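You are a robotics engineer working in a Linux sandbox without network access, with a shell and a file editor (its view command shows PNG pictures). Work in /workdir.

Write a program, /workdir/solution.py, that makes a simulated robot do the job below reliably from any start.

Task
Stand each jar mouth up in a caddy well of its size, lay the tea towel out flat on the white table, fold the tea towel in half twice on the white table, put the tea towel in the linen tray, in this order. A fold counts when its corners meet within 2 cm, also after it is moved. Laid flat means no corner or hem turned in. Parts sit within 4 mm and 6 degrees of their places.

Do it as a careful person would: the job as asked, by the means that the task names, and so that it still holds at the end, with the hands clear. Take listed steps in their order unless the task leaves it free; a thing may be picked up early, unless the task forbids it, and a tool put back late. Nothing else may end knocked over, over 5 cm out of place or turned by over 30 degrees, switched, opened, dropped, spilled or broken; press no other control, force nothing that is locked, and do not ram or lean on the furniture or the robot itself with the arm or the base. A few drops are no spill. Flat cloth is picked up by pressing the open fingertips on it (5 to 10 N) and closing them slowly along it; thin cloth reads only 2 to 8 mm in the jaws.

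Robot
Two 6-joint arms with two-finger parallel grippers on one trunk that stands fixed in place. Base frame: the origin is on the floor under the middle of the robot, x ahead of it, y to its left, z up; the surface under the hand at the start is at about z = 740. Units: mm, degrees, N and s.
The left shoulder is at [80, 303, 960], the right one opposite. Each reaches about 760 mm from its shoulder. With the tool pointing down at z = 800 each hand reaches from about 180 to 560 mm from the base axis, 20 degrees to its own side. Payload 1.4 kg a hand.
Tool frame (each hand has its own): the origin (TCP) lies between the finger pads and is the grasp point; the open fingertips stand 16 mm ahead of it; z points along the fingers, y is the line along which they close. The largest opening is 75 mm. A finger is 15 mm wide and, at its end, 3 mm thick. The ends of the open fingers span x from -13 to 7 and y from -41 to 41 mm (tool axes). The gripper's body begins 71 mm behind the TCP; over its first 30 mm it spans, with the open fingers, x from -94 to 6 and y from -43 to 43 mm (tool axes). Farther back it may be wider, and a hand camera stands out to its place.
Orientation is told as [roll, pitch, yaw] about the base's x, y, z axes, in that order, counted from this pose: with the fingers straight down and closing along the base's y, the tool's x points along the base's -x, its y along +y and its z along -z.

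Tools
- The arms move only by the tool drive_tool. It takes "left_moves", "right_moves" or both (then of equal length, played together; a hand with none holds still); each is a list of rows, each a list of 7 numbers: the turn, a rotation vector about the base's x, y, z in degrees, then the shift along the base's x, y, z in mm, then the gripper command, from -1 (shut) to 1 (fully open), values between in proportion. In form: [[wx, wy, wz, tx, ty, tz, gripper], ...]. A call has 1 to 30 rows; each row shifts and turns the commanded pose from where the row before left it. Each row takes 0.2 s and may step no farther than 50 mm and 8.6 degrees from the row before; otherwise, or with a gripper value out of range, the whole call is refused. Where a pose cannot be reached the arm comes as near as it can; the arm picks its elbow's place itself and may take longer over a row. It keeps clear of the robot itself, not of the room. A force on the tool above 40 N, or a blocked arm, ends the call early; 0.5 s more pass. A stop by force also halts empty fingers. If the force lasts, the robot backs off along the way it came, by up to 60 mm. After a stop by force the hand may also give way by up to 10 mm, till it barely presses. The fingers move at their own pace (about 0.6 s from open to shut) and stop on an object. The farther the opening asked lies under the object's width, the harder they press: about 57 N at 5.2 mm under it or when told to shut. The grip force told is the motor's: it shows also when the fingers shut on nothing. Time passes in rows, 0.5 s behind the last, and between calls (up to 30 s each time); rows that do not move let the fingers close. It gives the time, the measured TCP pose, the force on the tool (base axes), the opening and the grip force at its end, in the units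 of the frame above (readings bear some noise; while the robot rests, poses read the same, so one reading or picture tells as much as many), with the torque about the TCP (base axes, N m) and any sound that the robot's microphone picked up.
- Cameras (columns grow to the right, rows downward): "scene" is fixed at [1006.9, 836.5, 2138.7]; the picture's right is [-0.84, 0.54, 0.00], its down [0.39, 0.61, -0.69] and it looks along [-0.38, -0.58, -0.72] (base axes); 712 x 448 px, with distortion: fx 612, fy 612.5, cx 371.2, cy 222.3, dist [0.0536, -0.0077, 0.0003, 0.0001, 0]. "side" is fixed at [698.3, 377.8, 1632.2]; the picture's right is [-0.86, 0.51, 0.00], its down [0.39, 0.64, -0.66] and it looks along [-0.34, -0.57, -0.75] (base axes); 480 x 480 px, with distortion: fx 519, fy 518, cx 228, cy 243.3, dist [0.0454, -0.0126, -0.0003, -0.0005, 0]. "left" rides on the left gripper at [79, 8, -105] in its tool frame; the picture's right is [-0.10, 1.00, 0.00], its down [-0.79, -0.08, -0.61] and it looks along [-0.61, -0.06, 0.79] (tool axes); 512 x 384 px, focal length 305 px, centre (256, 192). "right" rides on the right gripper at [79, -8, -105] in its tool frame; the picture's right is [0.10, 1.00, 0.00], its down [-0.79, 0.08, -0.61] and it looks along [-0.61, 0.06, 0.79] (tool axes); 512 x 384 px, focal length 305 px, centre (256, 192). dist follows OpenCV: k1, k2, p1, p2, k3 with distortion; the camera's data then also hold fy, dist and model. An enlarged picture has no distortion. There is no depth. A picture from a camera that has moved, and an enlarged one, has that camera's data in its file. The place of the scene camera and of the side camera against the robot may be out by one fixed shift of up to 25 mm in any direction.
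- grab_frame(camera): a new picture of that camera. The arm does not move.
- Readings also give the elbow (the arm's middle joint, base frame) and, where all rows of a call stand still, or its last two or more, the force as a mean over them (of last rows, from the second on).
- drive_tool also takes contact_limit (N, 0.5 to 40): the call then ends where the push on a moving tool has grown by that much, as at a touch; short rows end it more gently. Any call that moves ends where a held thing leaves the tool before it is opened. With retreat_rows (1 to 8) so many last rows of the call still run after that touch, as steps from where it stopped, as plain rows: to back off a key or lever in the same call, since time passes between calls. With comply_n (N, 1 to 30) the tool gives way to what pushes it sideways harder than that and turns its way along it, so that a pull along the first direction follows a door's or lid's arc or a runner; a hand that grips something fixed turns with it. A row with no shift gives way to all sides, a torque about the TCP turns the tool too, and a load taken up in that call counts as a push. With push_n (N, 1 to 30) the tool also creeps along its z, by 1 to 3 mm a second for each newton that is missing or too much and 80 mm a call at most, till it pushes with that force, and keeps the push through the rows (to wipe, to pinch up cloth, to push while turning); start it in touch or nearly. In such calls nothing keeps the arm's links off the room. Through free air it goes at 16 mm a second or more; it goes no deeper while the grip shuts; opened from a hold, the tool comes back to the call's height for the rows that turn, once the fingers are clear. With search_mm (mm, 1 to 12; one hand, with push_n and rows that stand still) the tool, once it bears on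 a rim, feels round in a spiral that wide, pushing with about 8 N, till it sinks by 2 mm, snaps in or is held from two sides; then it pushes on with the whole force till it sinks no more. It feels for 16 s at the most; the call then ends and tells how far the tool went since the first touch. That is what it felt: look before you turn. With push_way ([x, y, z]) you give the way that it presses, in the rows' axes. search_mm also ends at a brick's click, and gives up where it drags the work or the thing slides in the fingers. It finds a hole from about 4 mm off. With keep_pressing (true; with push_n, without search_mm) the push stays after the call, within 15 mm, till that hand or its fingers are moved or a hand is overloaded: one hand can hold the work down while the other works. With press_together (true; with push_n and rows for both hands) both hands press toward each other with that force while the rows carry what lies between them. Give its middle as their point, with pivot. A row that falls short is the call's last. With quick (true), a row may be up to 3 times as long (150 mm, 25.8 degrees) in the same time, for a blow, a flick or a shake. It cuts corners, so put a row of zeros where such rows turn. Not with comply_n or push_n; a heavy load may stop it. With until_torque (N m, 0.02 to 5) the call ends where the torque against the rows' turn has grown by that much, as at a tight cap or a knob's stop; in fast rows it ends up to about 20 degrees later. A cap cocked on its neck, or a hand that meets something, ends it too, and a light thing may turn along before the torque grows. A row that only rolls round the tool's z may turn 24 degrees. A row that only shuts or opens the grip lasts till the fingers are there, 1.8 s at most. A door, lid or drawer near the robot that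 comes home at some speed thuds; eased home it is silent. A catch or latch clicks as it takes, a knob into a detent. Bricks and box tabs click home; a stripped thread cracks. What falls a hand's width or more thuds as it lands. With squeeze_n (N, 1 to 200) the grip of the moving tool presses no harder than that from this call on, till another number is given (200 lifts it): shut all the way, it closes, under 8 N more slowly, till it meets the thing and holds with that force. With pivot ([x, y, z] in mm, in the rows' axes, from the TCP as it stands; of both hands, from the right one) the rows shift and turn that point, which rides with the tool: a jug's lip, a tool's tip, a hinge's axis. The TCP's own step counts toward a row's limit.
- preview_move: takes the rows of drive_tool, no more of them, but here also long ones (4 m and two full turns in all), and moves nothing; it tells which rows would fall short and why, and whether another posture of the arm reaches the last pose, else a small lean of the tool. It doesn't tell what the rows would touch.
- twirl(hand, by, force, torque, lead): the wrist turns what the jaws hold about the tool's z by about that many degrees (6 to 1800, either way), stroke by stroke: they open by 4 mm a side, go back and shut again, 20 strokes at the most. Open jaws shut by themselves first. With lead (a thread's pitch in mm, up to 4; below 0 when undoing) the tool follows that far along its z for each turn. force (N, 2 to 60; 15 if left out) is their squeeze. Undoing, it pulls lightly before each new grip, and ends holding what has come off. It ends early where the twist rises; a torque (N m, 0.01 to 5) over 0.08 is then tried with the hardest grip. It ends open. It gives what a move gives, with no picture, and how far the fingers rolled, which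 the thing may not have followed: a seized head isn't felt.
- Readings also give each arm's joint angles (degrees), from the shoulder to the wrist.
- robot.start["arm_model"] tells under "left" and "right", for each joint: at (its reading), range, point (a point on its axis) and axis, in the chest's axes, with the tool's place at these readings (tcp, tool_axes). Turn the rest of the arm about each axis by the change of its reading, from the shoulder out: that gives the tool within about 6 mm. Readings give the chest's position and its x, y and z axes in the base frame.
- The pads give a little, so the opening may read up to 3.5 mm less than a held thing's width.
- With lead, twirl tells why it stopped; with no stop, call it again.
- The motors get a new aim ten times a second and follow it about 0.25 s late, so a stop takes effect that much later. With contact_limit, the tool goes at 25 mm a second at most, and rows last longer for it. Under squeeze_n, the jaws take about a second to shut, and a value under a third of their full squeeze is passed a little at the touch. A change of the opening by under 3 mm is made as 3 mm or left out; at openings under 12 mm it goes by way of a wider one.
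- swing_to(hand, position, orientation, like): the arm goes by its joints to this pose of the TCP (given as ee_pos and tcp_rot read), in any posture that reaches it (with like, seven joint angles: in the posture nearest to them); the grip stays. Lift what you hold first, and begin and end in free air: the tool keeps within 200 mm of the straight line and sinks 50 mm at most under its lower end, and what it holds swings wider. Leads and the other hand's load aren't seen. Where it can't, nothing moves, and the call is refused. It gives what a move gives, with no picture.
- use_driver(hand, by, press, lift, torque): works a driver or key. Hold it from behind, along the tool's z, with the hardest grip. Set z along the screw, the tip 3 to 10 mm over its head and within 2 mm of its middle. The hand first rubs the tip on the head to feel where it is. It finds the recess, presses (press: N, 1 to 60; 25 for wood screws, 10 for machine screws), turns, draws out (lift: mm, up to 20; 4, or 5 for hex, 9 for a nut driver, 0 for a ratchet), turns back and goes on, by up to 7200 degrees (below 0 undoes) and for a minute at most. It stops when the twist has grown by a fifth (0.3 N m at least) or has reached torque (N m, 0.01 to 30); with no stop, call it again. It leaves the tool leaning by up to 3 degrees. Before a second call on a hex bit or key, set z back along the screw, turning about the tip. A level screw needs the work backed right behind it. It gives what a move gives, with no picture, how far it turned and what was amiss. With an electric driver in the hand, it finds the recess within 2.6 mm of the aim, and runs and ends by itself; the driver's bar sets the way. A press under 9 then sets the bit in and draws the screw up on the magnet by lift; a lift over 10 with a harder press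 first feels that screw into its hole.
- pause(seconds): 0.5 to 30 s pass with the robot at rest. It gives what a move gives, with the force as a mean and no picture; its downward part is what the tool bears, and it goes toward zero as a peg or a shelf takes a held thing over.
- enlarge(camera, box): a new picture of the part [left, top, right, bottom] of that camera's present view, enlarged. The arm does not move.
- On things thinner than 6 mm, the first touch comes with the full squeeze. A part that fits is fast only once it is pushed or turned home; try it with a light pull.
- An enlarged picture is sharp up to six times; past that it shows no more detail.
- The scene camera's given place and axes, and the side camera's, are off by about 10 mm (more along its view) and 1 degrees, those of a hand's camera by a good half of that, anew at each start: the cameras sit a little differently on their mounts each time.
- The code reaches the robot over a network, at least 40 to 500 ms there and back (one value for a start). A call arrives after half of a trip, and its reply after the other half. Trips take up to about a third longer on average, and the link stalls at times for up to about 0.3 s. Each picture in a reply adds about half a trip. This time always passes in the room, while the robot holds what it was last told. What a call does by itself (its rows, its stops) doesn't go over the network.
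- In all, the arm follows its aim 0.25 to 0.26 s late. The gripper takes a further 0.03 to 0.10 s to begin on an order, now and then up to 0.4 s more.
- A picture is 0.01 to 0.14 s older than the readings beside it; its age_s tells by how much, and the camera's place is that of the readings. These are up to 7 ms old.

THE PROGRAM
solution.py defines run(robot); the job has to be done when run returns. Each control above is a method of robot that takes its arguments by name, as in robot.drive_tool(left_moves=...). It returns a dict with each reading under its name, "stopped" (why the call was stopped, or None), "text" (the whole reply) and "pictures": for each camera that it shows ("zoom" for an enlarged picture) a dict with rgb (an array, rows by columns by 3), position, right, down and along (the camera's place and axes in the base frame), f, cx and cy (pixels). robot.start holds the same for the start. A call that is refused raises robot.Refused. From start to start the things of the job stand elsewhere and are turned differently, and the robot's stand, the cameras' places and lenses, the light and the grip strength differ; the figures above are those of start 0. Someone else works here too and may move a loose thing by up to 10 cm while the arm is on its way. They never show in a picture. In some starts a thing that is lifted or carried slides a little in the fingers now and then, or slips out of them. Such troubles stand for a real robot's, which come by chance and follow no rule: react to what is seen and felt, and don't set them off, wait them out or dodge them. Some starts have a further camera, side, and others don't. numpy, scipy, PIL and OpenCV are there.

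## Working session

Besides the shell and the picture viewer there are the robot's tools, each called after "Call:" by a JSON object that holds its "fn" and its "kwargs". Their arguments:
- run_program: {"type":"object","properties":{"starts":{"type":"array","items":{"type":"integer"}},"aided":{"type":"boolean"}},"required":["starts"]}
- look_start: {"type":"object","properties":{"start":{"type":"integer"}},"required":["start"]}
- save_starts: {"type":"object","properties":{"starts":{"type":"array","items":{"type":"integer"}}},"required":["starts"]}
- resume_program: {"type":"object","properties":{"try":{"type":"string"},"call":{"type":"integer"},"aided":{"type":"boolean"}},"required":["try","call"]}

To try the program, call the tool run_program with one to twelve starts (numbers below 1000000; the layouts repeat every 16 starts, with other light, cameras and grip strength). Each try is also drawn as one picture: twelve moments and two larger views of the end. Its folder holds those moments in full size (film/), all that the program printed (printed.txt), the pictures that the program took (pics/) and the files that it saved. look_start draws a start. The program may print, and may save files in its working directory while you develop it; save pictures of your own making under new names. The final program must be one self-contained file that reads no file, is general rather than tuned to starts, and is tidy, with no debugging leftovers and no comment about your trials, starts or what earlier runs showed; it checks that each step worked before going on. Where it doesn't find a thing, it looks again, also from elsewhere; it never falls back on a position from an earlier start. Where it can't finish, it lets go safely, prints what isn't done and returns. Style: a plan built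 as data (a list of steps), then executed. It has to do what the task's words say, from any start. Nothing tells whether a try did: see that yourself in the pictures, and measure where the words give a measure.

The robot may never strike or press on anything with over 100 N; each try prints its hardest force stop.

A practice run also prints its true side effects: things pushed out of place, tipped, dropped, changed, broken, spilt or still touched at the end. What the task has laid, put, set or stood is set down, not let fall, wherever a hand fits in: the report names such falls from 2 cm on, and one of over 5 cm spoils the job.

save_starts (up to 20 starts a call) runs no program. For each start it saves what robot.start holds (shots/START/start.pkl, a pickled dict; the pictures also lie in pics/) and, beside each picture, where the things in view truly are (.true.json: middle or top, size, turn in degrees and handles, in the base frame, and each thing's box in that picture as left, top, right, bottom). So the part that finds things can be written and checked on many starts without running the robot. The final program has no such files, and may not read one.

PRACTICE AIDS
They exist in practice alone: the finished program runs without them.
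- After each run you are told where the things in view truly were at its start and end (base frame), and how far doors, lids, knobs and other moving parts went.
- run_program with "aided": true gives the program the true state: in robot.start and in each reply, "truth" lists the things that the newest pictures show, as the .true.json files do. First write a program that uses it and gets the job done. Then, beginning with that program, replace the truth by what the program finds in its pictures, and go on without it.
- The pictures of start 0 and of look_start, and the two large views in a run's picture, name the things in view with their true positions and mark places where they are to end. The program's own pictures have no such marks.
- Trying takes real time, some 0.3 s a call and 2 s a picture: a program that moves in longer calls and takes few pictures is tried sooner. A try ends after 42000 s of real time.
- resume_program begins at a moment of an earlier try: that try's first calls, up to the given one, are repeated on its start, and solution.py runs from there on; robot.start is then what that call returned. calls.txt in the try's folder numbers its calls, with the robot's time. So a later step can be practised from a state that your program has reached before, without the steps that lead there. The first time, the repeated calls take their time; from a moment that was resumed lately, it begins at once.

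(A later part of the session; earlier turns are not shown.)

```bash
cd /workdir; cat src/70*
```

```text
# -------------------------------------------------------------------------------- seeing the towel

TOWEL_LENGTH, TOWEL_WIDTH, CLOTH_Z = 388.0, 310.0, TABLE_Z + 2
OUTLINE_STEP = 4.0
CHECK, STRIPE, LAYER = 39.3, 8.6, 2.0


def blue_cells(grid, view, shown, z=CLOTH_Z):
    """Those of the cells shown that are clearly bluer than the white table, with the stripes between them."""
    shade = np.log(grid.map(view, blur(view.rgb, 0.8), z) + 12)
    tint = shade[..., 2] - shade[..., 0]
    tint -= np.clip(np.percentile(np.append(tint[shown], 0), 25), -0.25, 0.08)
    level = np.clip(0.45 * np.median(np.append(tint[shown & (tint > 0.2)], 1)), 0.14, 0.22)
    blue = cv2.morphologyEx(np.uint8(shown & (tint > level)), cv2.MORPH_OPEN, disc(1))
    return cv2.morphologyEx(blue, cv2.MORPH_CLOSE, disc(7))


def shaded_cells(grid, eye, box, top):
    """The cells of the table that a box covers or hides from an eye."""
    corners = at_height(box.corners, top)
    shadow = eye + (corners - eye) * (eye[2] - TABLE_Z) / max(eye[2] - top, 20)
    hull = cv2.convexHull(grid.to_cells(np.vstack([corners, shadow])).astype(np.int32))
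    return cv2.fillConvexPoly(np.zeros(grid.points.shape[:2], np.uint8), hull, 1) > 0


def thread_directions(colours):
    """The direction of the towel's check in each cell, as a complex number of four times its angle."""
    down, right = np.gradient(blur(np.log(colours[..., 0] + 20), 1.0))
    slope = right + 1j * down
    return slope ** 4 / (abs(slope) ** 3 + 1e-9)


def cloth_and_bare(room, grid, view):
    """The cells in which a view shows the towel, and those in which it shows that the towel is not."""
    shown = grid.shown(view, CLOTH_Z) & ~shaded_cells(grid, view.position, room.caddy, SAFE_HEIGHT)
    blue = blue_cells(grid, view, shown & (room.table.outside(grid.points) < -5))
    return blue, cv2.erode(np.uint8(shown), disc(3)) & (1 - blue)


def cloth_points(room, view, middle):
    """Where a close view shows cloth round a point: what is blue, and what lies within the sharp edges near that."""
    grid, z = Grid(middle, 65, 0.5), middle[2]
    shown, colours = grid.shown(view, z) & (room.table.outside(grid.points) < -3), grid.map(view, np.float32(view.rgb), z)
    blue, shade = blue_cells(grid, view, shown, z), np.log(colours + 12)
    if not blue.any():
        raise Trouble("a corner of the tea towel is not in sight")
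    plain = (cv2.erode(np.uint8(shown), disc(8)) > 0) & (abs(room.tray.outside(grid.points)) > 9)
    sharpness = np.hypot(*np.gradient(blur(shade, 1) - blur(shade, 3), axis=(0, 1))).max(axis=-1)
    edges = plain & (sharpness > max(5 * np.percentile(sharpness[shown], 25), 0.004))
    edged = cv2.morphologyEx(edges & cv2.dilate(blue, disc(30)) | blue, cv2.MORPH_CLOSE, disc(10))
    lit = colours[..., 2] > 0.75 * np.median(colours[blue > 0, 2])
    cloth = cv2.morphologyEx(cv2.erode(edged, disc(3)) & lit | blue, cv2.MORPH_OPEN, disc(3))
    labels = cv2.connectedComponents(cv2.dilate(cloth, disc(2)))[1]
    return at_height(grid.points[(labels == np.bincount(labels[blue > 0]).argmax()) & (cloth > 0)], z)


def kept_apart(points, distance):
    """Those of some points that keep a distance from all that are taken before them."""
    taken = []
    for point in points:
        if all(norm(point - other) > distance for other in taken):
            taken.append(point)
    return taken


def side_lengths(corners):
    return norm(np.roll(corners, -1, axis=0) - corners)


def evenly_spaced(ring):
    ring = np.vstack([ring, ring[0]])
    way = np.concatenate([[0], np.cumsum(norm(np.diff(ring, axis=0)))])
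    return resample(ring, way, np.arange(0, way[-1] + 1e-6, OUTLINE_STEP))


def with_pale_border(outline, views):
    """The outline of the blue, widened as far as the stripes that cross it go on."""
    def smooth(values, length):
        return gaussian_filter1d(values, length / OUTLINE_STEP, axis=0, mode="wrap")

    outline, offsets = smooth(outline, 3), np.arange(-5.0, 14)
    normals = left_of(unit(np.roll(outline, 3, axis=0) - np.roll(outline, -3, axis=0)))
    points = at_height(outline[:, None] + offsets[:, None] * normals[:, None], CLOTH_Z)
    echo = np.zeros(points.shape[:2])
    for view in views:
        red = sample(np.where(view.unhidden(), np.log(view.rgb[..., 0] + np.float32(20)), np.nan), view.project(points))
        stripes = red - smooth(red, 10)
        echo += np.where(np.isfinite(stripes).all(axis=1, keepdims=True), stripes * stripes[:, :1], 0)
    echo = smooth(echo, 14)
    border = np.minimum.accumulate(echo > 0.3 * echo[:, :1], axis=1).sum(axis=1) + offsets[0] - 1
    return evenly_spaced(outline + median_filter(np.maximum(border, 0), 21, mode="wrap")[:, None] * normals)


@dataclass
class Hem:
    """A straight stretch of the outline; `flaw` tells by how much it is unlike a whole side of the towel."""
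    start: np.ndarray
    end: np.ndarray
    alignment: float
    flaw: float


@dataclass
class Patch:
    """The uppermost cloth within `half` of a spot, which counts from a corner along its two hems.

    The check ends in a pale stripe at those hems that face the way `pale`, and in blue at the others.
    """
    corner: np.ndarray
    hems: np.ndarray
    pale: np.ndarray
    spot: tuple = (26, 26)
    half: int = 48

    def own(self, points):
        return (points - self.corner) @ np.linalg.pinv(self.hems)

    def shifted(self, own):
        return replace(self, corner=self.corner + own @ self.hems)

    def check(self, own):
        """How blue the cloth is at places that count from the corner."""
        is_stripe = -own * np.sign(self.hems @ self.pale) % CHECK < STRIPE
        return blur(np.where(is_stripe, 0.3, 1).prod(axis=-1) * (own > 0).all(axis=-1), 1.2)

    def tint(self, view):
        """How blue a view shows the patch, and where it shows it."""
        pixels = view.project(self.corner + (square(np.arange(-self.half, self.half + 1)) + self.spot) @ self.hems)
        shade = np.log(sample(blur(view.rgb, 0.6), pixels, 0) + 12)
        return shade[..., 2] - shade[..., 0], sample(view.unhidden(), pixels, 0) > 0.9

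    def locate(self, view, reach=15):
        """How well a view shows the check near there (1 at best), and by how much it lies off."""
        check = self.check(square(np.arange(-self.half - reach, self.half + reach + 1)) + self.spot)
        tint, shown = self.tint(view)
        if (shown * check[reach:-reach, reach:-reach]).sum() < 500:
            return 0.0, np.zeros(3)
        match = np.nan_to_num(cv2.matchTemplate(check, tint, cv2.TM_CCOEFF_NORMED, mask=np.float32(shown)), posinf=0)
        return match.max(), (reach - np.array(np.unravel_index(match.argmax(), match.shape))[::-1]) @ self.hems

    def fitted(self, view, reach):
        """The patch turned, sheared and shifted onto the check that a view shows, and how well it then matches."""
        tint, shown = self.tint(view)
        down, right = np.gradient(blur(tint, 1.2))
        slopes = ((right + 1j * down) ** 2)[cv2.erode(np.uint8(shown), disc(4)) > 0]
        turns = np.array([np.angle(family[abs(np.angle(family)) < 55 * DEG].sum()) / 2 for family in (-slopes, slopes)])
        hems = heading(turns + [0, np.pi / 2])[:, :2] @ self.hems
        turned = replace(self, corner=self.corner + self.spot @ (self.hems - hems), hems=hems)
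        match, shift = turned.locate(view, reach)
        return replace(turned, corner=turned.corner + shift), match


@dataclass
class Ledge:
    """Cloth that sticks out by `width` from under the second hem of the top layer, at `place` along that hem."""
    top: Patch
    width: float
    place: float


class Corner:
    """A corner of the towel's outline, seen from close by."""

    def __init__(self, room, view, patch):
        self.view, self.points = view, cloth_points(room, view, patch.corner + 15 * patch.hems.sum(axis=0))
        own = patch.own(self.points)
        tips = own[(own @ heading(np.arange(25, 66, 10) * DEG)[:, :2].T).argmin(axis=0)]
        self.patch = replace(patch.shifted(tips.min(axis=0)), spot=(28, 28), half=26)
        self.notch = norm(self.patch.own(self.points)).min()

    def single_layer(self):
        """The corner of the cloth that lies here, and by how much the outline is unlike that of one lying flat."""
        fits = [replace(self.patch, pale=signs @ self.patch.hems).fitted(self.view, 8) for signs in square([-1, 1]).reshape(4, 2)]
        flaws = []
        for patch, match in fits:
            own = patch.own(self.points)
            flaws.append(max(norm(own).min(), -2 - own[own.max(axis=1) < 45].min(initial=0), 50 * (0.75 - match)))
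        return fits[np.argmin(flaws)][0], min(flaws)

    @cached_property
    def top_layer(self):
        """The corner of the uppermost layer, which is taken to lie less than a check inside that of the outline."""
        inner, _ = replace(self.patch.shifted(np.array([14, 14])), spot=(44, 44)).fitted(self.view, 20)
        start = inner.shifted(-CHECK * np.floor((self.patch.own(inner.corner) + 9) / CHECK))
        return replace(start, spot=self.patch.spot).fitted(self.view, 6)[0]

    def ledges(self):
        """The widest ledge near the corner beside each hem of the uppermost layer."""
        top, places = self.top_layer, np.arange(0, 52, 4)
        for patch in (top, replace(top, hems=top.hems[::-1])):
            inward, along = patch.own(self.points).T
            widths = minimum_filter1d([-inward[abs(along - place) < 2].min(initial=0) for place in places], 5)[3:-2]
            best = (widths - 0.15 * places[3:-2]).argmax()
            yield Ledge(patch, widths[best], places[3 + best])


class Oblong:
    """The flat or folded towel, with its `ways`: that to the corner of its two pale hems and that to each crease.

    Its own x runs along its shorter sides, towards the last crease. The ways need only be roughly right.
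    """

    def __init__(self, corners, ways):
        sides = np.roll(corners, -1, axis=0) - corners
        front = max((sides - np.roll(sides, 2, axis=0)) / 2, key=lambda side: unit(side) @ ways[-1] - norm(side) / 60)
        self.corners, self.middle, self.axes = corners, corners.mean(axis=0), turn_about(2, bearing(front))
        self.half = abs((corners - self.middle) @ self.axes).mean(axis=0)[:2]
        self.ways = ways @ turn_about(2, (len(ways) > 1) * (bearing(ways[-1]) - bearing(front)))
        self.pale, self.creases = self.ways[0], self.ways[1:]

    def moved(self, middle, axes):
        turn = self.axes @ axes.T
        return Oblong(middle + (self.corners - self.middle) @ turn, self.ways @ turn)

    def loose_corners(self, floor):
        """Patches at the corners at which no crease ends."""
        return [Patch(at_height(corner, floor + LAYER * 2 ** len(self.creases)),
                      (self.axes * np.sign((self.middle - corner) @ self.axes)).T[:2], self.pale)
                for corner in self.corners if (self.creases @ (corner - self.middle) < 0).all()]


class Towel:
    """The towel's outline on the table, anticlockwise: where some view shows it and none shows bare table."""

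    def __init__(self, room, views):
        self.room, self.views, self.grid = room, views, Grid(room.table.middle, 560, 2)
        grid = self.grid
        cloth, bare = np.max([cloth_and_bare(room, grid, view) for view in views], axis=0)
        blue = cv2.morphologyEx(cv2.morphologyEx(cloth & (1 - bare), cv2.MORPH_OPEN, disc(1)), cv2.MORPH_CLOSE, disc(7))
        contours, _ = cv2.findContours(blue, cv2.RETR_EXTERNAL, cv2.CHAIN_APPROX_NONE)
        contour = max(contours, key=cv2.contourArea, default=np.zeros((1, 1, 2), np.int32))[::-1, 0]
        self.share_seen = cv2.dilate(bare, disc(5))[contour[:, 1], contour[:, 0]].mean()
        self.outline = with_pale_border(evenly_spaced(at_height(grid.to_room(contour), TABLE_Z)), views)
        self.openness = cv2.contourArea(np.float32(self.outline[:, :2])) / (TOWEL_LENGTH * TOWEL_WIDTH)
        self.mask = cv2.fillPoly(0 * blue, [np.rint(grid.to_cells(self.outline)).astype(np.int32)], 1)
        self.points = at_height(grid.points[self.mask > 0], TABLE_Z)
        self.middle, self.footprint = self.points.mean(axis=0), grid.points[::7, ::7][self.mask[::7, ::7] > 0]

    def has_moved(self, view):
        """Whether a fixed camera shows bare table where it last showed cloth, or the other way round."""
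        earlier = [old for old in self.views if old.camera is view.camera]
        if not earlier:
            return False
        (cloth, bare), (was_cloth, was_bare) = (cloth_and_bare(self.room, self.grid, each) for each in (view, earlier[-1]))
        changed = cloth & cv2.erode(was_bare, disc(3)) | bare & cv2.erode(was_cloth, disc(3))
        return (cv2.morphologyEx(changed, cv2.MORPH_OPEN, disc(1)) & cv2.dilate(self.mask, disc(40))).sum() > 300

    @property
    def sides(self):
        """The lengths of the sides, in two pairs of a short and a long one."""
        return np.sort(side_lengths(self.corners).reshape(2, 2))

    @property
    def raggedness(self):
        """How far the outline strays from the four-sided figure that fits it."""
        sides = np.linspace(self.corners, np.roll(self.corners, -1, axis=0), 80).reshape(-1, 1, 3)
        distances = norm(sides - self.outline)
        return max(distances.min(axis=0).max(), distances.min(axis=1).max())

    def outward(self, point, reach):
        """The way out of the cloth that lies within reach of a point of the outline."""
        return unit(point - self.points[norm(self.points - point) < reach].mean(axis=0))

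    def tips(self):
        """The points of the outline that stand out most, the farthest first."""
        return kept_apart(self.outline[np.argsort(-norm(self.outline - self.middle))], 110)

    def hems(self):
        """The straight stretches of the outline, with how well each runs along the check."""
        count, spans = len(self.outline), np.arange(int(1.4 * TOWEL_LENGTH / OUTLINE_STEP))
        ahead = self.outline[(np.arange(count)[:, None] + spans) % count] - self.outline[:, None]
        bulge = np.tril(abs(left_of(unit(ahead)) @ np.swapaxes(ahead, 1, 2))).max(axis=2)
        merit = (norm(ahead) - 3 * bulge) * (bulge < 3 + 0.04 * norm(ahead))
        threads, hems = self.grid.merge(self.views, CLOTH_Z, thread_directions)[self.mask > 0], []
        while merit.max() > 110:
            first, span = np.unravel_index(merit.argmax(), merit.shape)
            start, along, length = self.outline[first], unit(ahead[first, span]), norm(ahead[first, span])
            offset = (np.arange(count)[:, None] - first) % count
            merit[(offset < span - 3) | (offset + spans > count + 3)] = 0
            x, y = (self.points - start) @ along, (self.points - start) @ left_of(along)
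            band = threads[(x > 0) & (x < length) & (y > bulge[first, span] + 5) & (y < 70)]
            alignment = (band.sum() * np.exp(-4j * bearing(along))).real / (abs(band).sum() + 1e-9)
            overhang = np.ptp(np.append(x[y < 60], [0, length])) - length
            shortfall = min(abs(length + 8 - side) for side in (TOWEL_WIDTH, TOWEL_LENGTH))
            hems.append(Hem(start, start + length * along, alignment, overhang + shortfall))
        return hems

    @cached_property
    def corners(self):
        """The corners, anticlockwise, of the four-sided figure that fits the outline."""
        corners = at_height(cv2.boxPoints(cv2.minAreaRect(np.float32(self.outline[:, :2]))), TABLE_Z)
        for _ in range(3):
            normals = left_of(unit(np.roll(corners, -1, axis=0) - corners))
            nearest = abs(self.outline @ normals.T - (corners * normals).sum(axis=1)).argmin(axis=1)
            if np.bincount(nearest, minlength=4).min() < 5:
                break
            lines = np.array([cv2.fitLine(np.float32(self.outline[nearest == side, :2]), cv2.DIST_HUBER, 0, 0.01, 0.01)
                              for side in range(4)])[..., 0]
            lines = np.cross(at_height(lines[:, 2:], 1.0), at_height(lines, 0.0))
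            crossings = np.cross(np.roll(lines, 1, axis=0), lines)
            if abs(crossings[:, 2]).min() < 0.7:
                break
            corners = at_height(crossings / crossings[:, 2:], TABLE_Z)
        return corners


def see_towel(station, near=None):
    """Looks for the towel around some points, and all over the table if it is not wholly there."""
    room, views = station.room, []
    for attempt in range(4):
        points = table_points(room.table, 45)
        if near is not None:
            points = points[norm(points[:, None, :2] - near[:, :2]).min(axis=1) < 70]
        views += station.overlook(station.arms, points)
        if attempt == 1:
            station.park(showing=points)
        if attempt < 2:
            views += station.watch(surroundings(points, 40))
        towel = Towel(room, views)
        near = towel.footprint if towel.openness > 0.1 else None
        if near is not None and towel.share_seen > 0.98 - 0.15 * attempt:
            room.towel = near
            return towel
    raise Trouble("the tea towel is not in sight")


def close_views(station, point):
    """Enlarged views of a point, one by one: from the nearer hand, from the other one and from the fixed cameras."""
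    for arm in sorted(station.arms, key=lambda arm: norm(point - arm.base)):
        station.park(station.rig.other(arm))
        yield from station.overlook([arm], surroundings(point, 45), enlarged=True)
    station.park(showing=point[None])
    yield from station.watch(surroundings(point, 75))


def see_corner(station, patch):
    for view in close_views(station, patch.corner + 25 * patch.hems.sum(axis=0)):
        if patch.tint(view)[1].mean() > 0.9:
            return Corner(station.room, view, patch)
    raise Trouble("a corner of the tea towel is not in sight")


@lru_cache(maxsize=1)
def single_corners(station, towel):
    """The four corners of the open towel, each with its flaw; those that are plainly turned in are not looked at."""
    found, corners = [], at_height(towel.corners, CLOTH_Z)
    for index in np.argsort(corners[:, 1]):
        hems = unit(corners[[index - 3, index - 1]] - corners[index])
        patch = Patch(corners[index], hems, hems.sum(axis=0))
        found.append((patch, 28.0))
        if norm(towel.outline - patch.corner).min() < 22:
            with suppress(Trouble):
                found[-1] = see_corner(station, patch).single_layer()
    return found
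```

```bash
cd /workdir; python3 dev/seq.py 109 | cut -c1-1500; cat dev/x_full.py
```

```text
110: 
    FAIL@748  [362 768s r829 c95]
111: [stan@267] .22 St.41 Sc.60 Sc.52 Sc.67 Sc.86 Sc.98 [lay@738] sl.93 Hm.49(14,23) [fold@882] sl.49(12,23) D.34 
    FAIL@1053 Sc.35(23,25) St.36 Sc.76 Sc.83 Sc.82 Sc.74 Sc.96 Sc.99 [lay@1724] Hm.49(10,52) [fold@1815] sl.50(9,49) D.27{37} n.26{26}  [816 2025s r5635 c290]
113: [stan@334] .20 St.54 Sc.99 [lay@532] sl1.00 Hm.51(6,10) [fold@682] sl.47(11,11) D.25{53} 
    FAIL@882 Sc.47(25,43) St!.49(25,34) Sc.45 St.48 Sc.78 Sc.87 Sc.99 [lay@1548] sl.93 
    FAIL@1604 Sc1.01 [lay@1742] sl1.02 Hm.50(6,10) n.50(5,10) n.50(5,10) [fold@1990] sl.49(5,10) D.23{33} [fold@2188]  [815 2199s r5853 c263]
114: [stan@295] .18 St.50 Sc.96 [lay@472] Hm.51(2,12) [fold@561] sl.45(4,12) D.25{59} n.25{51} 
    FAIL@785 St.47 St.49 Sc.75 Sc.91 Sc.87 Sc.75 Sc.98 [lay@1397] sl.88 
    FAIL@1453 Sc.95 Sc.96 Sc.97 Sc.92 Sc.89 Sc.89 Sc.67 Sc.51 Sc.47  [860 2196s r5849 c285]
115: [stan@302] .18 St.38 Sc.98 Sc1.00 [lay@583] Hm.51(5,13) [fold@676] sl.48(6,13) D.27(45,53) 
    FAIL@883 St.40 St.77 Sc.98 Sc1.01 [lay@1260] sl.98 Hm.49(27,32) n.51(30,31) n.50(29,31) [fold@1480] sl.48(28,29) D.31 
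    FAIL@1670 St.70 Sc1.01 [lay@1853] sl.97 Hm.48(19,25) n.50(17,20) [fold@2054] sl.48(20,22) D.24{49}  [927 2271s r5804 c257]
116: [stan@375] .20 St.23 St.28 St.69 Sc.65 Sc.99 [lay@861] sl.93 Hm.49(12,13) n.49(9,11) [fold@1075] sl.48(5,10) D.24{54} n.24{54} n.24{61} n.24{60} 
    FAIL@1414 Sc.23(30,36) St.30(29,35) St.53 Sc.94 Sc.99 [lay@1860] sl1.00 Hm.51(10,23) [fold@2019] sl.48(10,25) D.23{74}  [823 2232s r5972 c243]
117: [stan@327] .18 St.51 Sc.81 Sc.70 Sc.72 Sc1.00 [lay@766] Hm.50(3,18) [fold@871] sl.48(5,14) D.26{39} n.27{41} n.27{42} 
    FAIL@1165 St.29(66,68) St.36 St.46 Sc.99 Sc!.98 Sc.97 Sc.95 [lay@1900] sl.96 
    FAIL@1958 Sc.99 [lay@2095] Hm.48(21,40) n.48(12,40)  [836 2262s r5697 c251]
118: [stan@513] .20 St.27 St.40 Sc1.01 [lay@798] Hm.51(8,13) n.49(10,21) [fold@946] sl.46(8,20) D.24{46} [fold@1148] sl.24{52} sl.24{51} T.23{41} n.22{33} n.23{30} n.22{23} n.21{22} n.21{24} n.21{15} n.21{14} 
    FAIL@1615 Ht1.21(31,64) St.48 St.82 Sc.94 Sc1.00 [lay@2106] sl.93 Hm.50(20,36) [fold@2256]  [952 2256s r5809 c262]
119: [stan@335] .20 St.54 Sc1.00 [lay@533] sl.99 Hm.52(6,12) [fold@689] sl.49(6,14) D.26{46} 
    FAIL@914 St.50 Sc.47 St.56 St.64 Sc.98 Sc.99 Sc1.00 Sc.95 Sc.84 Sc.90 Sc.97 Sc1.01 [lay@1994] Hm.47(14,35) n.48(14,38) [fold@2158] sl.46(15,37) D.25{71}  [882 2361s r6032 c312]
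120: [stan@491] .21 St.28 Sc.83 Sc.98 Sc.94 Sc.83 Sc.73 Sc!.77 Sc.68 Sc.92 Sc.99 [lay@1404] sl.99 Hm.50(34,48) [fold@1556] sl.47(31,46) D.24 n.23 
    FAIL@1782 St.64 Sc.99 [lay@1984] sl.99 Hm.48(10,32) n.48(9,29) n.46(9,31) n.48(9,33) [fold@2310] sl.50(11,40) D.28(28,56) 
    FAIL@2492  [967 2506s r5887 c319]
121: [stan@327] .20 St.58 Sc.99 Sc1.01 [lay@636] sl1.00 Hm.49(9,12) [fold@783] sl.47(9,12) D.29(65,69) 
    FAIL@997 St.33 St.66 Sc.97 [lay@1268] sl.98 Hm.51(7,18) [fold@1430] sl.48(11,18) D.25{89} n.26{82} n.24{81} n.24{80} n.24{76} [fold@1796] sl.25{73} sl.25{70} T.27{70} n.25{58} [put@2037] [have@2037]  [793 2042s r4705 c230]
122: [stan@305] .20 St.47 Sc.87 Sc.97 Sc.98 Sc.99 Sc.96 [lay@852] Hm.48(27,38) n.48(26,34) n.47 
    FAIL@1049 Sc.96 Sc.98 [lay@1235] Hm.49(7,17) [fold@1318] sl.46(6,10) D.24{45} 
    FAIL@1503 Sc.56 St.57 Sc.79 Sc.95 Sc.98 Sc.96 Sc.96 [lay@2070] sl.90 Hm.47(18,49) n.49(30,50) n.48(34,55) n.49(32,57) n.49(30,57) [fold@2429] sl.46(34,52) D.24{65}  [1101 2621s r6106 c341]
TIME_CAP=5600; TIME_LIMIT=3300.
class Enough(Exception): pass
def instrument(robot,st):
    if robot.truth: trace_jars(robot,st)
    watch_work(st,'folds')
    old=TowelWork.haul
    def haul(self,choices):
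        if time.time()-SPY.t0>TIME_CAP: raise Enough()
        return old(self,choices)
    TowelWork.haul=haul
    trace('better_places',lambda r,*a:[(round(c),m[:2].round(),round(bearing(ax[:,0])/DEG)) for c,m,ax in r] or ...)
    trace('has_moved',lambda r,*a:r or ...,Towel)
    trace('align',lambda r,w,*a:round(w.offset),TowelWork)
    trace('will_do',lambda r,w,f,e:(r,f[:9],round(e),round(w.leeway)),TowelWork)
    trace('clamp',lambda r,h,*n:state(st),Haul)
    trace('refitted',lambda r,h,p,l:round(r.track[TOP+1,2]-p.track[TOP+1,2]),Spreading)
def experiment(robot):
    plain=make_plan
    def traced_plan(st):
        instrument(robot,st); plan=plain(st)
        for k,step in enumerate(plan):
            def action(f=step.action,step=step,k=k):
                say('STEP',step.aim)
                try: f()
                except Trouble as e: say('STEP FAILED',e); raise
                except Enough: raise
                except Exception: print(traceback.format_exc()); raise
                say('STEP DONE',step.aim,*(state(st) if k>1 else ())); save(st,'step%d'%k)
            step.action=action
        return plan
    globals()['make_plan']=traced_plan
    try: real_run(robot)
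    except Enough: say('ENOUGH')
```

```bash
cd /workdir; cat dev/t91.py; python3 dev/t91.py 109 | cut -c1-260
```

```text
# fold 2 in towel axes: corners (far bottom, far top, near bottom, near top) at each stage
import re,glob,sys,numpy as np
def corners(l):
    m=re.findall(r'\[\[-?\d+, -?\d+, -?\d+\](?:, \[-?\d+, -?\d+, -?\d+\]){3}\]',l)
    return np.array(eval(m[0]),float) if m else None
for run in sys.argv[1:]:
  for d in sorted(glob.glob(f'/workdir/runs/{run}_*')):
    last=None; on=False
    for l in open(d+'/out.txt'):
        c=corners(l)
        if 'HAUL Doubling' in l and last is not None:
            on=True; order=np.argsort(-last[:,0]); far=sorted(order[:2],key=lambda k:last[k,2]); near=[3-far[0],3-far[1]]
            if set(near)!=set(order[2:]): near=sorted(order[2:],key=lambda k:last[k,2])
            near=[k for k in ({0:3,1:2,2:1,3:0}[far[0]],{0:3,1:2,2:1,3:0}[far[1]])]
            a=last[far].mean(0)-last[near].mean(0); a[2]=0; a/=np.linalg.norm(a)
            P=np.array([[float(x) for x in re.findall(r'-?\d+',s)] for s in re.split(r' [lr] ',l.split('turn')[1])[1:]])
            i=np.array([-a[1],a[0],0]); i*=np.sign(i[:2]@(P[1,:2]-P[0,:2])); o=last.mean(0)*[1,1,0]; ids=list(far)+near; R=np.array([a,i,[0,0,1]])
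            print(d.split('/')[-1],l.split('] ',1)[1].strip()[5:90],'ids',[int(k) for k in ids]); show=lambda n,c:print('   %-6s'%n,' '.join('%4d %3d %2d |'%tuple(p) for p in ((c-o)@R.T)[ids].round())); show('start',last); n=0
        elif on and c is not None:
            name=l.split('] ',1)[1].split()[0]
            if name=='carry': continue
            if name=='done' and n:
                w=(P[:,2:].mean(0)-c[:,:2].mean(0)); line=P[1,2:]-P[0,2:]; line/=np.linalg.norm(line); f=np.array([-line[1],line[0]]); f*=np.sign(f@w); Q=np.array([[*-f,0],[*line,0],[0,0,1]])
                print('   final ',' '.join('%4d %3d %2d |'%tuple(p) for p in ((c-c.mean(0)*[1,1,0])@Q.T)[ids].round()),'(outward, inward)',re.search(r'\]\] (\[[\d, ]+\])',l)[1]); on=False
            else: show(name,c); n+=name=='done'
        if 'haul TROUBLE' in l and on: print('   ',l.strip()[:90]); on=False
        if c is not None and ' done ' in l: last=c
109_start111 Doubling HOOK c19.8 gap40 turn-2 r [443 -56]>[532 -28] l [424  65]>[514 116] ids [3, 2, 0, 1]
   start   151   1  1 |  162  -1  3 | -164   8  1 | -149  -8  6 |
   pinch   151   2  1 |  163   0  3 | -155  -2  1 | -136  23 18 |
   clamp   151   2  1 |  162   0  3 | -154  -6  1 | -130  21 53 |
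   done    151   2  1 |  162   0  3 | -155  -6  1 | -136   9 32 |
   pinch   152   6  1 |  158  12  5 | -159   2  1 | -143  -2  6 |
   final   -36  59  1 |  -11 -78  1 |  108  74  1 |  -60 -54  3 | (outward, inward) [212, 138, 145, 54, 193, 115]
109_start111 Doubling HOOK c19.0 gap50 turn-4 r [450 -62]>[532 -25] l [425  60]>[514 113] ids [1, 0, 2, 3]
   start   133  19  1 |  160 -19 11 | -146   4  1 | -147  -4  4 |
   pinch   131  18  1 |  158 -20 11 | -146  24  7 | -144  23 13 |
   clamp   124  17  1 |  152 -20 13 | -143  20 41 | -139  22 47 |
   done    124  17  1 |  152 -20 12 | -146 -11  2 | -145 -18  4 |
   pinch   115  29  1 |  149  -4  9 | -148  -9  1 | -148 -12  5 |
   final     4   6 27 |   10 -20  1 |   -3   7  5 |  -11   8 14 | (outward, inward) [37, 12, 37, 23, 30, 20]
109_start113 Doubling HOOK c17.4 gap47 turn-7 r [474 -73]>[584 -77] l [444  38]>[566  53] ids [1, 0, 2, 3]
   start   153  -2  1 |  158   2 10 | -159   4  1 | -152  -4  3 |
   pinch   149  -4  1 |  154   0  6 | -144  27 20 | -145  28 20 |
   clamp   139  -8  1 |  138 -10  7 | -144  28 56 | -144  29 56 |
   done    139  -8  1 |  138  -9 11 | -142  -2 24 | -156  20  2 |
   pinch   136  15  1 |  134  12  5 | -155  -4 16 | -157  24  3 |
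   final    -2 -20  2 |   -9 -22  1 |   10  13 13 |    1  30  9 | (outward, inward) [8, 20, 53, 37, 42, 50]
109_start113 Doubling HOOK c19.2 gap51 turn-2 r [466 -79]>[586 -82] l [446  40]>[568  59] ids [2, 3, 1, 0]
   start   162   1  1 |  152  -1  2 | -155  -1  4 | -159   1  5 |
   pinch   153  -4  1 |  144  -5  3 | -148  44 15 | -152  42 19 |
   clamp   153  -1  1 |  140  -2  4 | -142  38 55 | -145  38 60 |
   done    153  -1  1 |  139  -2  4 | -145 -22  8 | -157  -4 12 |
   pinch   156  21  3 |  142  29  4 | -146 -21  7 | -157  -2 10 |
   final    20  -3  4 |    2   3  2 |  -13   0  6 |  -10   0  7 | (outward, inward) [3, 19, 13, 33, 30, 16]
109_start114 Doubling HOOK c18.9 gap43 turn1 l [502  15]>[573  75] r [486 -92]>[555 -56] ids [2, 3, 1, 0]
   start   155   1  1 |  151  -1  1 | -155   5  1 | -152  -5  5 |
   pinch   156   2  1 |  152  -1  1 | -141  21 12 | -143  22  7 |
   clamp   148  -3  1 |  142  -5  1 | -136  30 55 | -140  30 51 |
   done    147  -3  1 |  142  -5  1 | -153   3  5 | -151   1  3 |
   pinch   148  12  1 |  143  10  1 | -152   3  4 | -146   5  4 |
   final    18 -17 10 |   13 -13  7 |   -5   8  8 |  -25  22 18 | (outward, inward) [26, 7, 53, 35, 59, 29]
109_start115 Doubling HOOK c19.5 gap49 turn2 l [458  47]>[588  87] r [439 -68]>[570 -56] ids [2, 3, 1, 0]
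   start   151   0  1 |  155   0  5 | -157   3  1 | -150  -3 10 |
   pinch   148  -3  1 |  151  -3  5 | -147  24  7 | -143  27 39 |
   clamp   148  -3  1 |  150  -4  5 | -156   8 15 | -133  21 74 |
   done    148  -3  1 |  150  -4  5 | -157   6 15 | -145  -8 19 |
   pinch   149  26  1 |  154  29  4 | -162  30 11 | -150  10 10 |
   final    41  25  1 |  -31 -70  1 |   42  69  3 |  -52 -23 16 | (outward, inward) [132, 120, 53, 45, 106, 157]
109_start115 Doubling HOOK c21.0 gap55 turn-1 r [468 -66]>[595 -74] l [452  40]>[577  65] ids [3, 2, 0, 1]
   start   140  -4  2 |  166   4  3 | -166  -4  2 | -140   4  1 |
   pinch   128 -13  2 |  166   4  3 | -165  21 13 | -134   6  1 |
   clamp   114 -16  2 |  164   2  3 | -157  19 47 | -129   5  1 |
   done    114 -16  2 |  164   2  3 | -160  19 23 | -131   5  1 |
   pinch   118 -13  2 |  166   7  4 | -143  22 17 | -131   7  1 |
   final   -39 -94  1 |  -46  70  1 |  -20 -51  1 |  106  74  1 | (outward, inward) [178, 163, 46, 152, 124, 221]
109_start115 Doubling HOOK c19.5 gap49 turn2 l [464  55]>[589  84] r [445 -60]>[571 -54] ids [2, 3, 1, 0]
   start   161  -5  1 |  141   5  8 | -143  -2 19 | -159   2  7 |
   pinch   157  -7  1 |  136   3  8 | -123  33 44 | -139  32 28 |
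   clamp   152  -6  1 |  133   4  9 | -113  28 76 | -130  21 64 |
   done    152  -6  1 |  133   4  9 | -130  53 22 | -150   1 20 |
   pinch   150   8  1 |  133  12  8 | -146  -6 13 | -156  -3 13 |
   final    -7 -26  5 |  -17  -5  3 |    0  21 12 |   24   9 18 | (outward, inward) [27, 24, 46, 49, 49, 33]
109_start116 Doubling HOOK c19.6 gap58 turn-4 r [499  -9]>[584 -81] l [477 109]>[566  67] ids [3, 2, 0, 1]
   start   153   2  1 |  157  -2  3 | -160   0  7 | -150   0  9 |
   pinch   154   3  1 |  159  -1  3 | -126  33 21 | -126  31 40 |
   clamp   141   0  1 |  147  -2  2 | -125  28 51 | -114  32 66 |
   done    142   0  1 |  147  -2  2 | -157 -19 10 | -148 -17  9 |
   pinch   144  10  1 |  144  12  3 | -160 -13  7 | -149  -5  7 |
   final   -17 -20  2 |  -12 -22  1 |   26  12  9 |    3  30  7 | (outward, inward) [30, 6, 53, 54, 51, 53]
109_start116 Doubling HOOK c18.4 gap50 turn3 l [516   0]>[586  81] r [ 495 -116]>[568 -55] ids [3, 2, 0, 1]
   start   142   9  2 |  158  -9  5 | -149  -5  9 | -151   5 10 |
   pinch   134   4  3 |  149 -16  4 | -144  23 11 | -146  24 19 |
   clamp   123  -1  3 |  138 -19 10 | -143  28 49 | -143  31 56 |
   done    123  -1  3 |  138 -19 10 | -149 -16  4 | -162  -3 14 |
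   pinch   124   5  3 |  140  -8 11 | -150 -13  4 | -163   2 12 |
   final   -36  22  7 |    2  -6  1 |    3 -13  5 |   32  -2 17 | (outward, inward) [34, 48, 53, 35, 8, 74]
109_start117 Doubling HOOK c23.2 gap48 turn8 l [477 -85]>[543  38] r [ 446 -200]>[ 525 -100] ids [0, 1, 3, 2]
   start   155   6  1 |  153  -6  6 | -156   2  1 | -152  -2  2 |
   pinch   156   6  1 |  154  -6  5 | -151  25  9 | -153  23 20 |
   clamp   152   5  1 |  139 -10  6 | -145  25 41 | -147  24 52 |
   done    152   5  1 |  139 -10  6 | -148   5  1 | -147 -16  9 |
   pinch   156  15  1 |  140   7  6 | -152  -7  1 | -150  -9  2 |
   final    22  -7  2 |   -2 -10  1 |   -8   6  4 |  -12  11  7 | (outward, inward) [24, 7, 33, 25, 39, 18]
109_start118 Doubling HOOK c18.7 gap43 turn2 r [502 -15]>[575 -77] l [491  97]>[557  51] ids [1, 0, 2, 3]
   start   156  10  1 |  151 -10  2 | -154   4  1 | -154  -4  3 |
   pinch   156  10  1 |  152  -9  2 | -143  32  7 | -142  31 17 |
   clamp   154  11  1 |  150 -10  1 | -145  25 44 | -139  29 53 |
   done    154  11  1 |  150 -10  1 | -145  -6  1 | -147 -10  1 |
   pinch   154  16  1 |  145  -1  4 | -145  -5  1 | -147  -4  2 |
   final    18  -4  9 |   -3 -27  1 |    2  13  6 |  -17  17  6 | (outward, inward) [32, 19, 46, 23, 40, 40]
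109_start119 Doubling HOOK c21.5 gap54 turn-3 l [483  46]>[573  81] r [473 -78]>[555 -65] ids [2, 3, 1, 0]
   start   152   1  1 |  157  -1  2 | -159   6  1 | -151  -6  1 |
   pinch   148   0  1 |  149  -6  3 | -157  18  7 | -157  17 18 |
   clamp   121 -13  1 |  113 -19  3 | -150  23 36 | -154  26 47 |
   done    121 -13  1 |  113 -19  3 | -161  17  1 | -161   9  1 |
   pinch   127   7  1 |  127   5  3 | -168  24  1 | -164  13  1 |
   final    -7   5  1 |  -15   1  1 |   30   9  1 |   -8 -15  1 | (outward, inward) [45, 8, 18, 38, 19, 46]
109_start119 Doubling HOOK c19.4 gap45 turn6 l [491  44]>[575  73] r [463 -65]>[557 -57] ids [3, 2, 0, 1]
   start   149  -6  1 |  155   6  9 | -163 -15  2 | -141  15  3 |
   pinch   140 -12  1 |  145   0  9 | -165  24  7 | -142  27 22 |
   clamp   135 -12  1 |  141   0  9 | -158  14 49 | -134  28 53 |
   done    135 -12  1 |  141   0  9 | -162 -11  1 | -145   8 23 |
   pinch   138   3  1 |  137  20 11 | -163 -15  2 | -145  16 15 |
   final     6 -24 11 |    9 -18  1 |    2  -1  7 |  -17  44  9 | (outward, inward) [48, 12, 23, 67, 20, 71]
109_start120 Doubling HOOK c19.0 gap46 turn-1 l [517   2]>[571  72] r [ 504 -114]>[553 -65] ids [0, 1, 3, 2]
   start   140  14  1 |  148 -14  9 | -131  19  1 | -157 -19  1 |
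   pinch   140  14  1 |  149 -14  8 | -124  16  1 | -150  13 11 |
   clamp   140  15  1 |  136 -18 13 | -125  15  1 | -148   8 51 |
   done    140  15  1 |  137 -18 13 | -125  15  1 | -160  -3  3 |
   pinch   142  24  1 |  137   1 18 | -126  17  1 | -158   5  3 |
   final   -43  36  1 |  -24 -58  1 |   88  96 16 |  -21 -74  2 | (outward, inward) [95, 204, 145, 17, 112, 192]
109_start120 Doubling HOOK c20.7 gap51 turn-0 r [436 -97]>[575 -66] l [420  22]>[557  73] ids [3, 2, 0, 1]
   start   161  -4  1 |  151   4  1 | -152 -19  1 | -160  19 11 |
   pinch   141 -15  1 |  150   4  1 | -155   6  6 | -156   0  6 |
   clamp   129 -20  1 |  150   3  1 | -144   5 40 | -155   7 13 |
   done    130 -20  1 |  150   3  1 | -167  23  1 | -154   4 11 |
   pinch   132 -13  1 |  152  11  1 | -164  36  1 | -156  15 12 |
   final   -42 -103  9 |   19  85  1 |  -21 -85  3 |   44 103 49 | (outward, inward) [203, 199, 28, 56, 176, 226]
109_start121 Doubling HOOK c19.8 gap45 turn-4 r [468 -63]>[562 -67] l [445  46]>[544  65] ids [0, 1, 3, 2]
   start   160   3  1 |  154  -3  1 | -154  -5  9 | -159   5  3 |
   pinch   152  -3  1 |  145 -10  1 | -115  25 24 | -148  33  9 |
   clamp   149   0  2 |  147  -2  1 | -113  26 50 |  -80 -42 10 |
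   done    149   1  2 |  147  -2  1 | -122  -1 21 |  -80 -42 10 |
   pinch   143  14  3 |  149   8  1 | -122   8 24 |  -83 -40 13 |
   final    15 -38  5 |   71  33  1 |  -16  20 29 |  -69 -15 10 | (outward, inward) [90, 65, 69, 148, 87, 92]
109_start121 Doubling HOOK c20.0 gap38 turn-4 r [ 430 -105]>[561 -71] l [407  11]>[543  69] ids [3, 2, 0, 1]
   start   155   2  1 |  147  -2  7 | -157  -7  1 | -145   7  3 |
   pinch   153   0  1 |  146  -4  8 | -156  24  2 | -151  27 17 |
   clamp   142  -2  1 |  134  -6  8 | -154  12 44 | -150  20 63 |
   done    143  -2  1 |  134  -6  7 | -160 -16  1 | -149  -3 17 |
   pinch   140   8  1 |  132   5  3 | -165 -20  1 | -151   9  3 |
   final    23 -19 18 |    6 -29  6 |    2  -3  5 |  -31  52  5 | (outward, inward) [64, 24, 29, 88, 26, 89]
109_start122 Doubling HOOK c16.6 gap47 turn-4 r [448 -61]>[576 -81] l [425  51]>[558  54] ids [2, 3, 1, 0]
   start   149  -5 10 |  151   5 12 | -151  -3  1 | -149   3  3 |
   pinch   150  -4 11 |  152   6 12 | -148  29 17 | -142  29 27 |
   clamp   133 -11 11 |  140   2 14 | -144  23 55 | -140  24 65 |
   done    133 -11 11 |  140   2 14 | -145  -8  1 | -145  -9  9 |
   pinch   133  14 13 |  136  22 18 | -144 -17  3 | -147 -10  9 |
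   final    -9  20  1 |   16  12  1 |   -6  -7  3 |   -1 -24  7 | (outward, inward) [18, 25, 39, 27, 45, 29]
109_start122 Doubling HOOK c18.5 gap46 turn1 r [442 -59]>[574 -78] l [429  56]>[556  51] ids [2, 3, 1, 0]
   start   160 -20  1 |  128  20  5 | -136 -15  1 | -153  15  6 |
   pinch   161 -20  1 |  127  19  2 | -127  30  7 | -142  28 21 |
   clamp   158 -20  1 |  122  19  4 | -128  14 46 | -140  10 64 |
   done    158 -20  1 |  122  19  4 | -134 -25  1 | -148 -23  4 |
   pinch   159  -1  1 |  123  25  3 | -134 -25  1 | -149 -13  3 |
   final     6   1  2 |  -24  35  3 |   -1 -21  3 |   19 -15  4 | (outward, inward) [20, 44, 65, 24, 21, 60]
```

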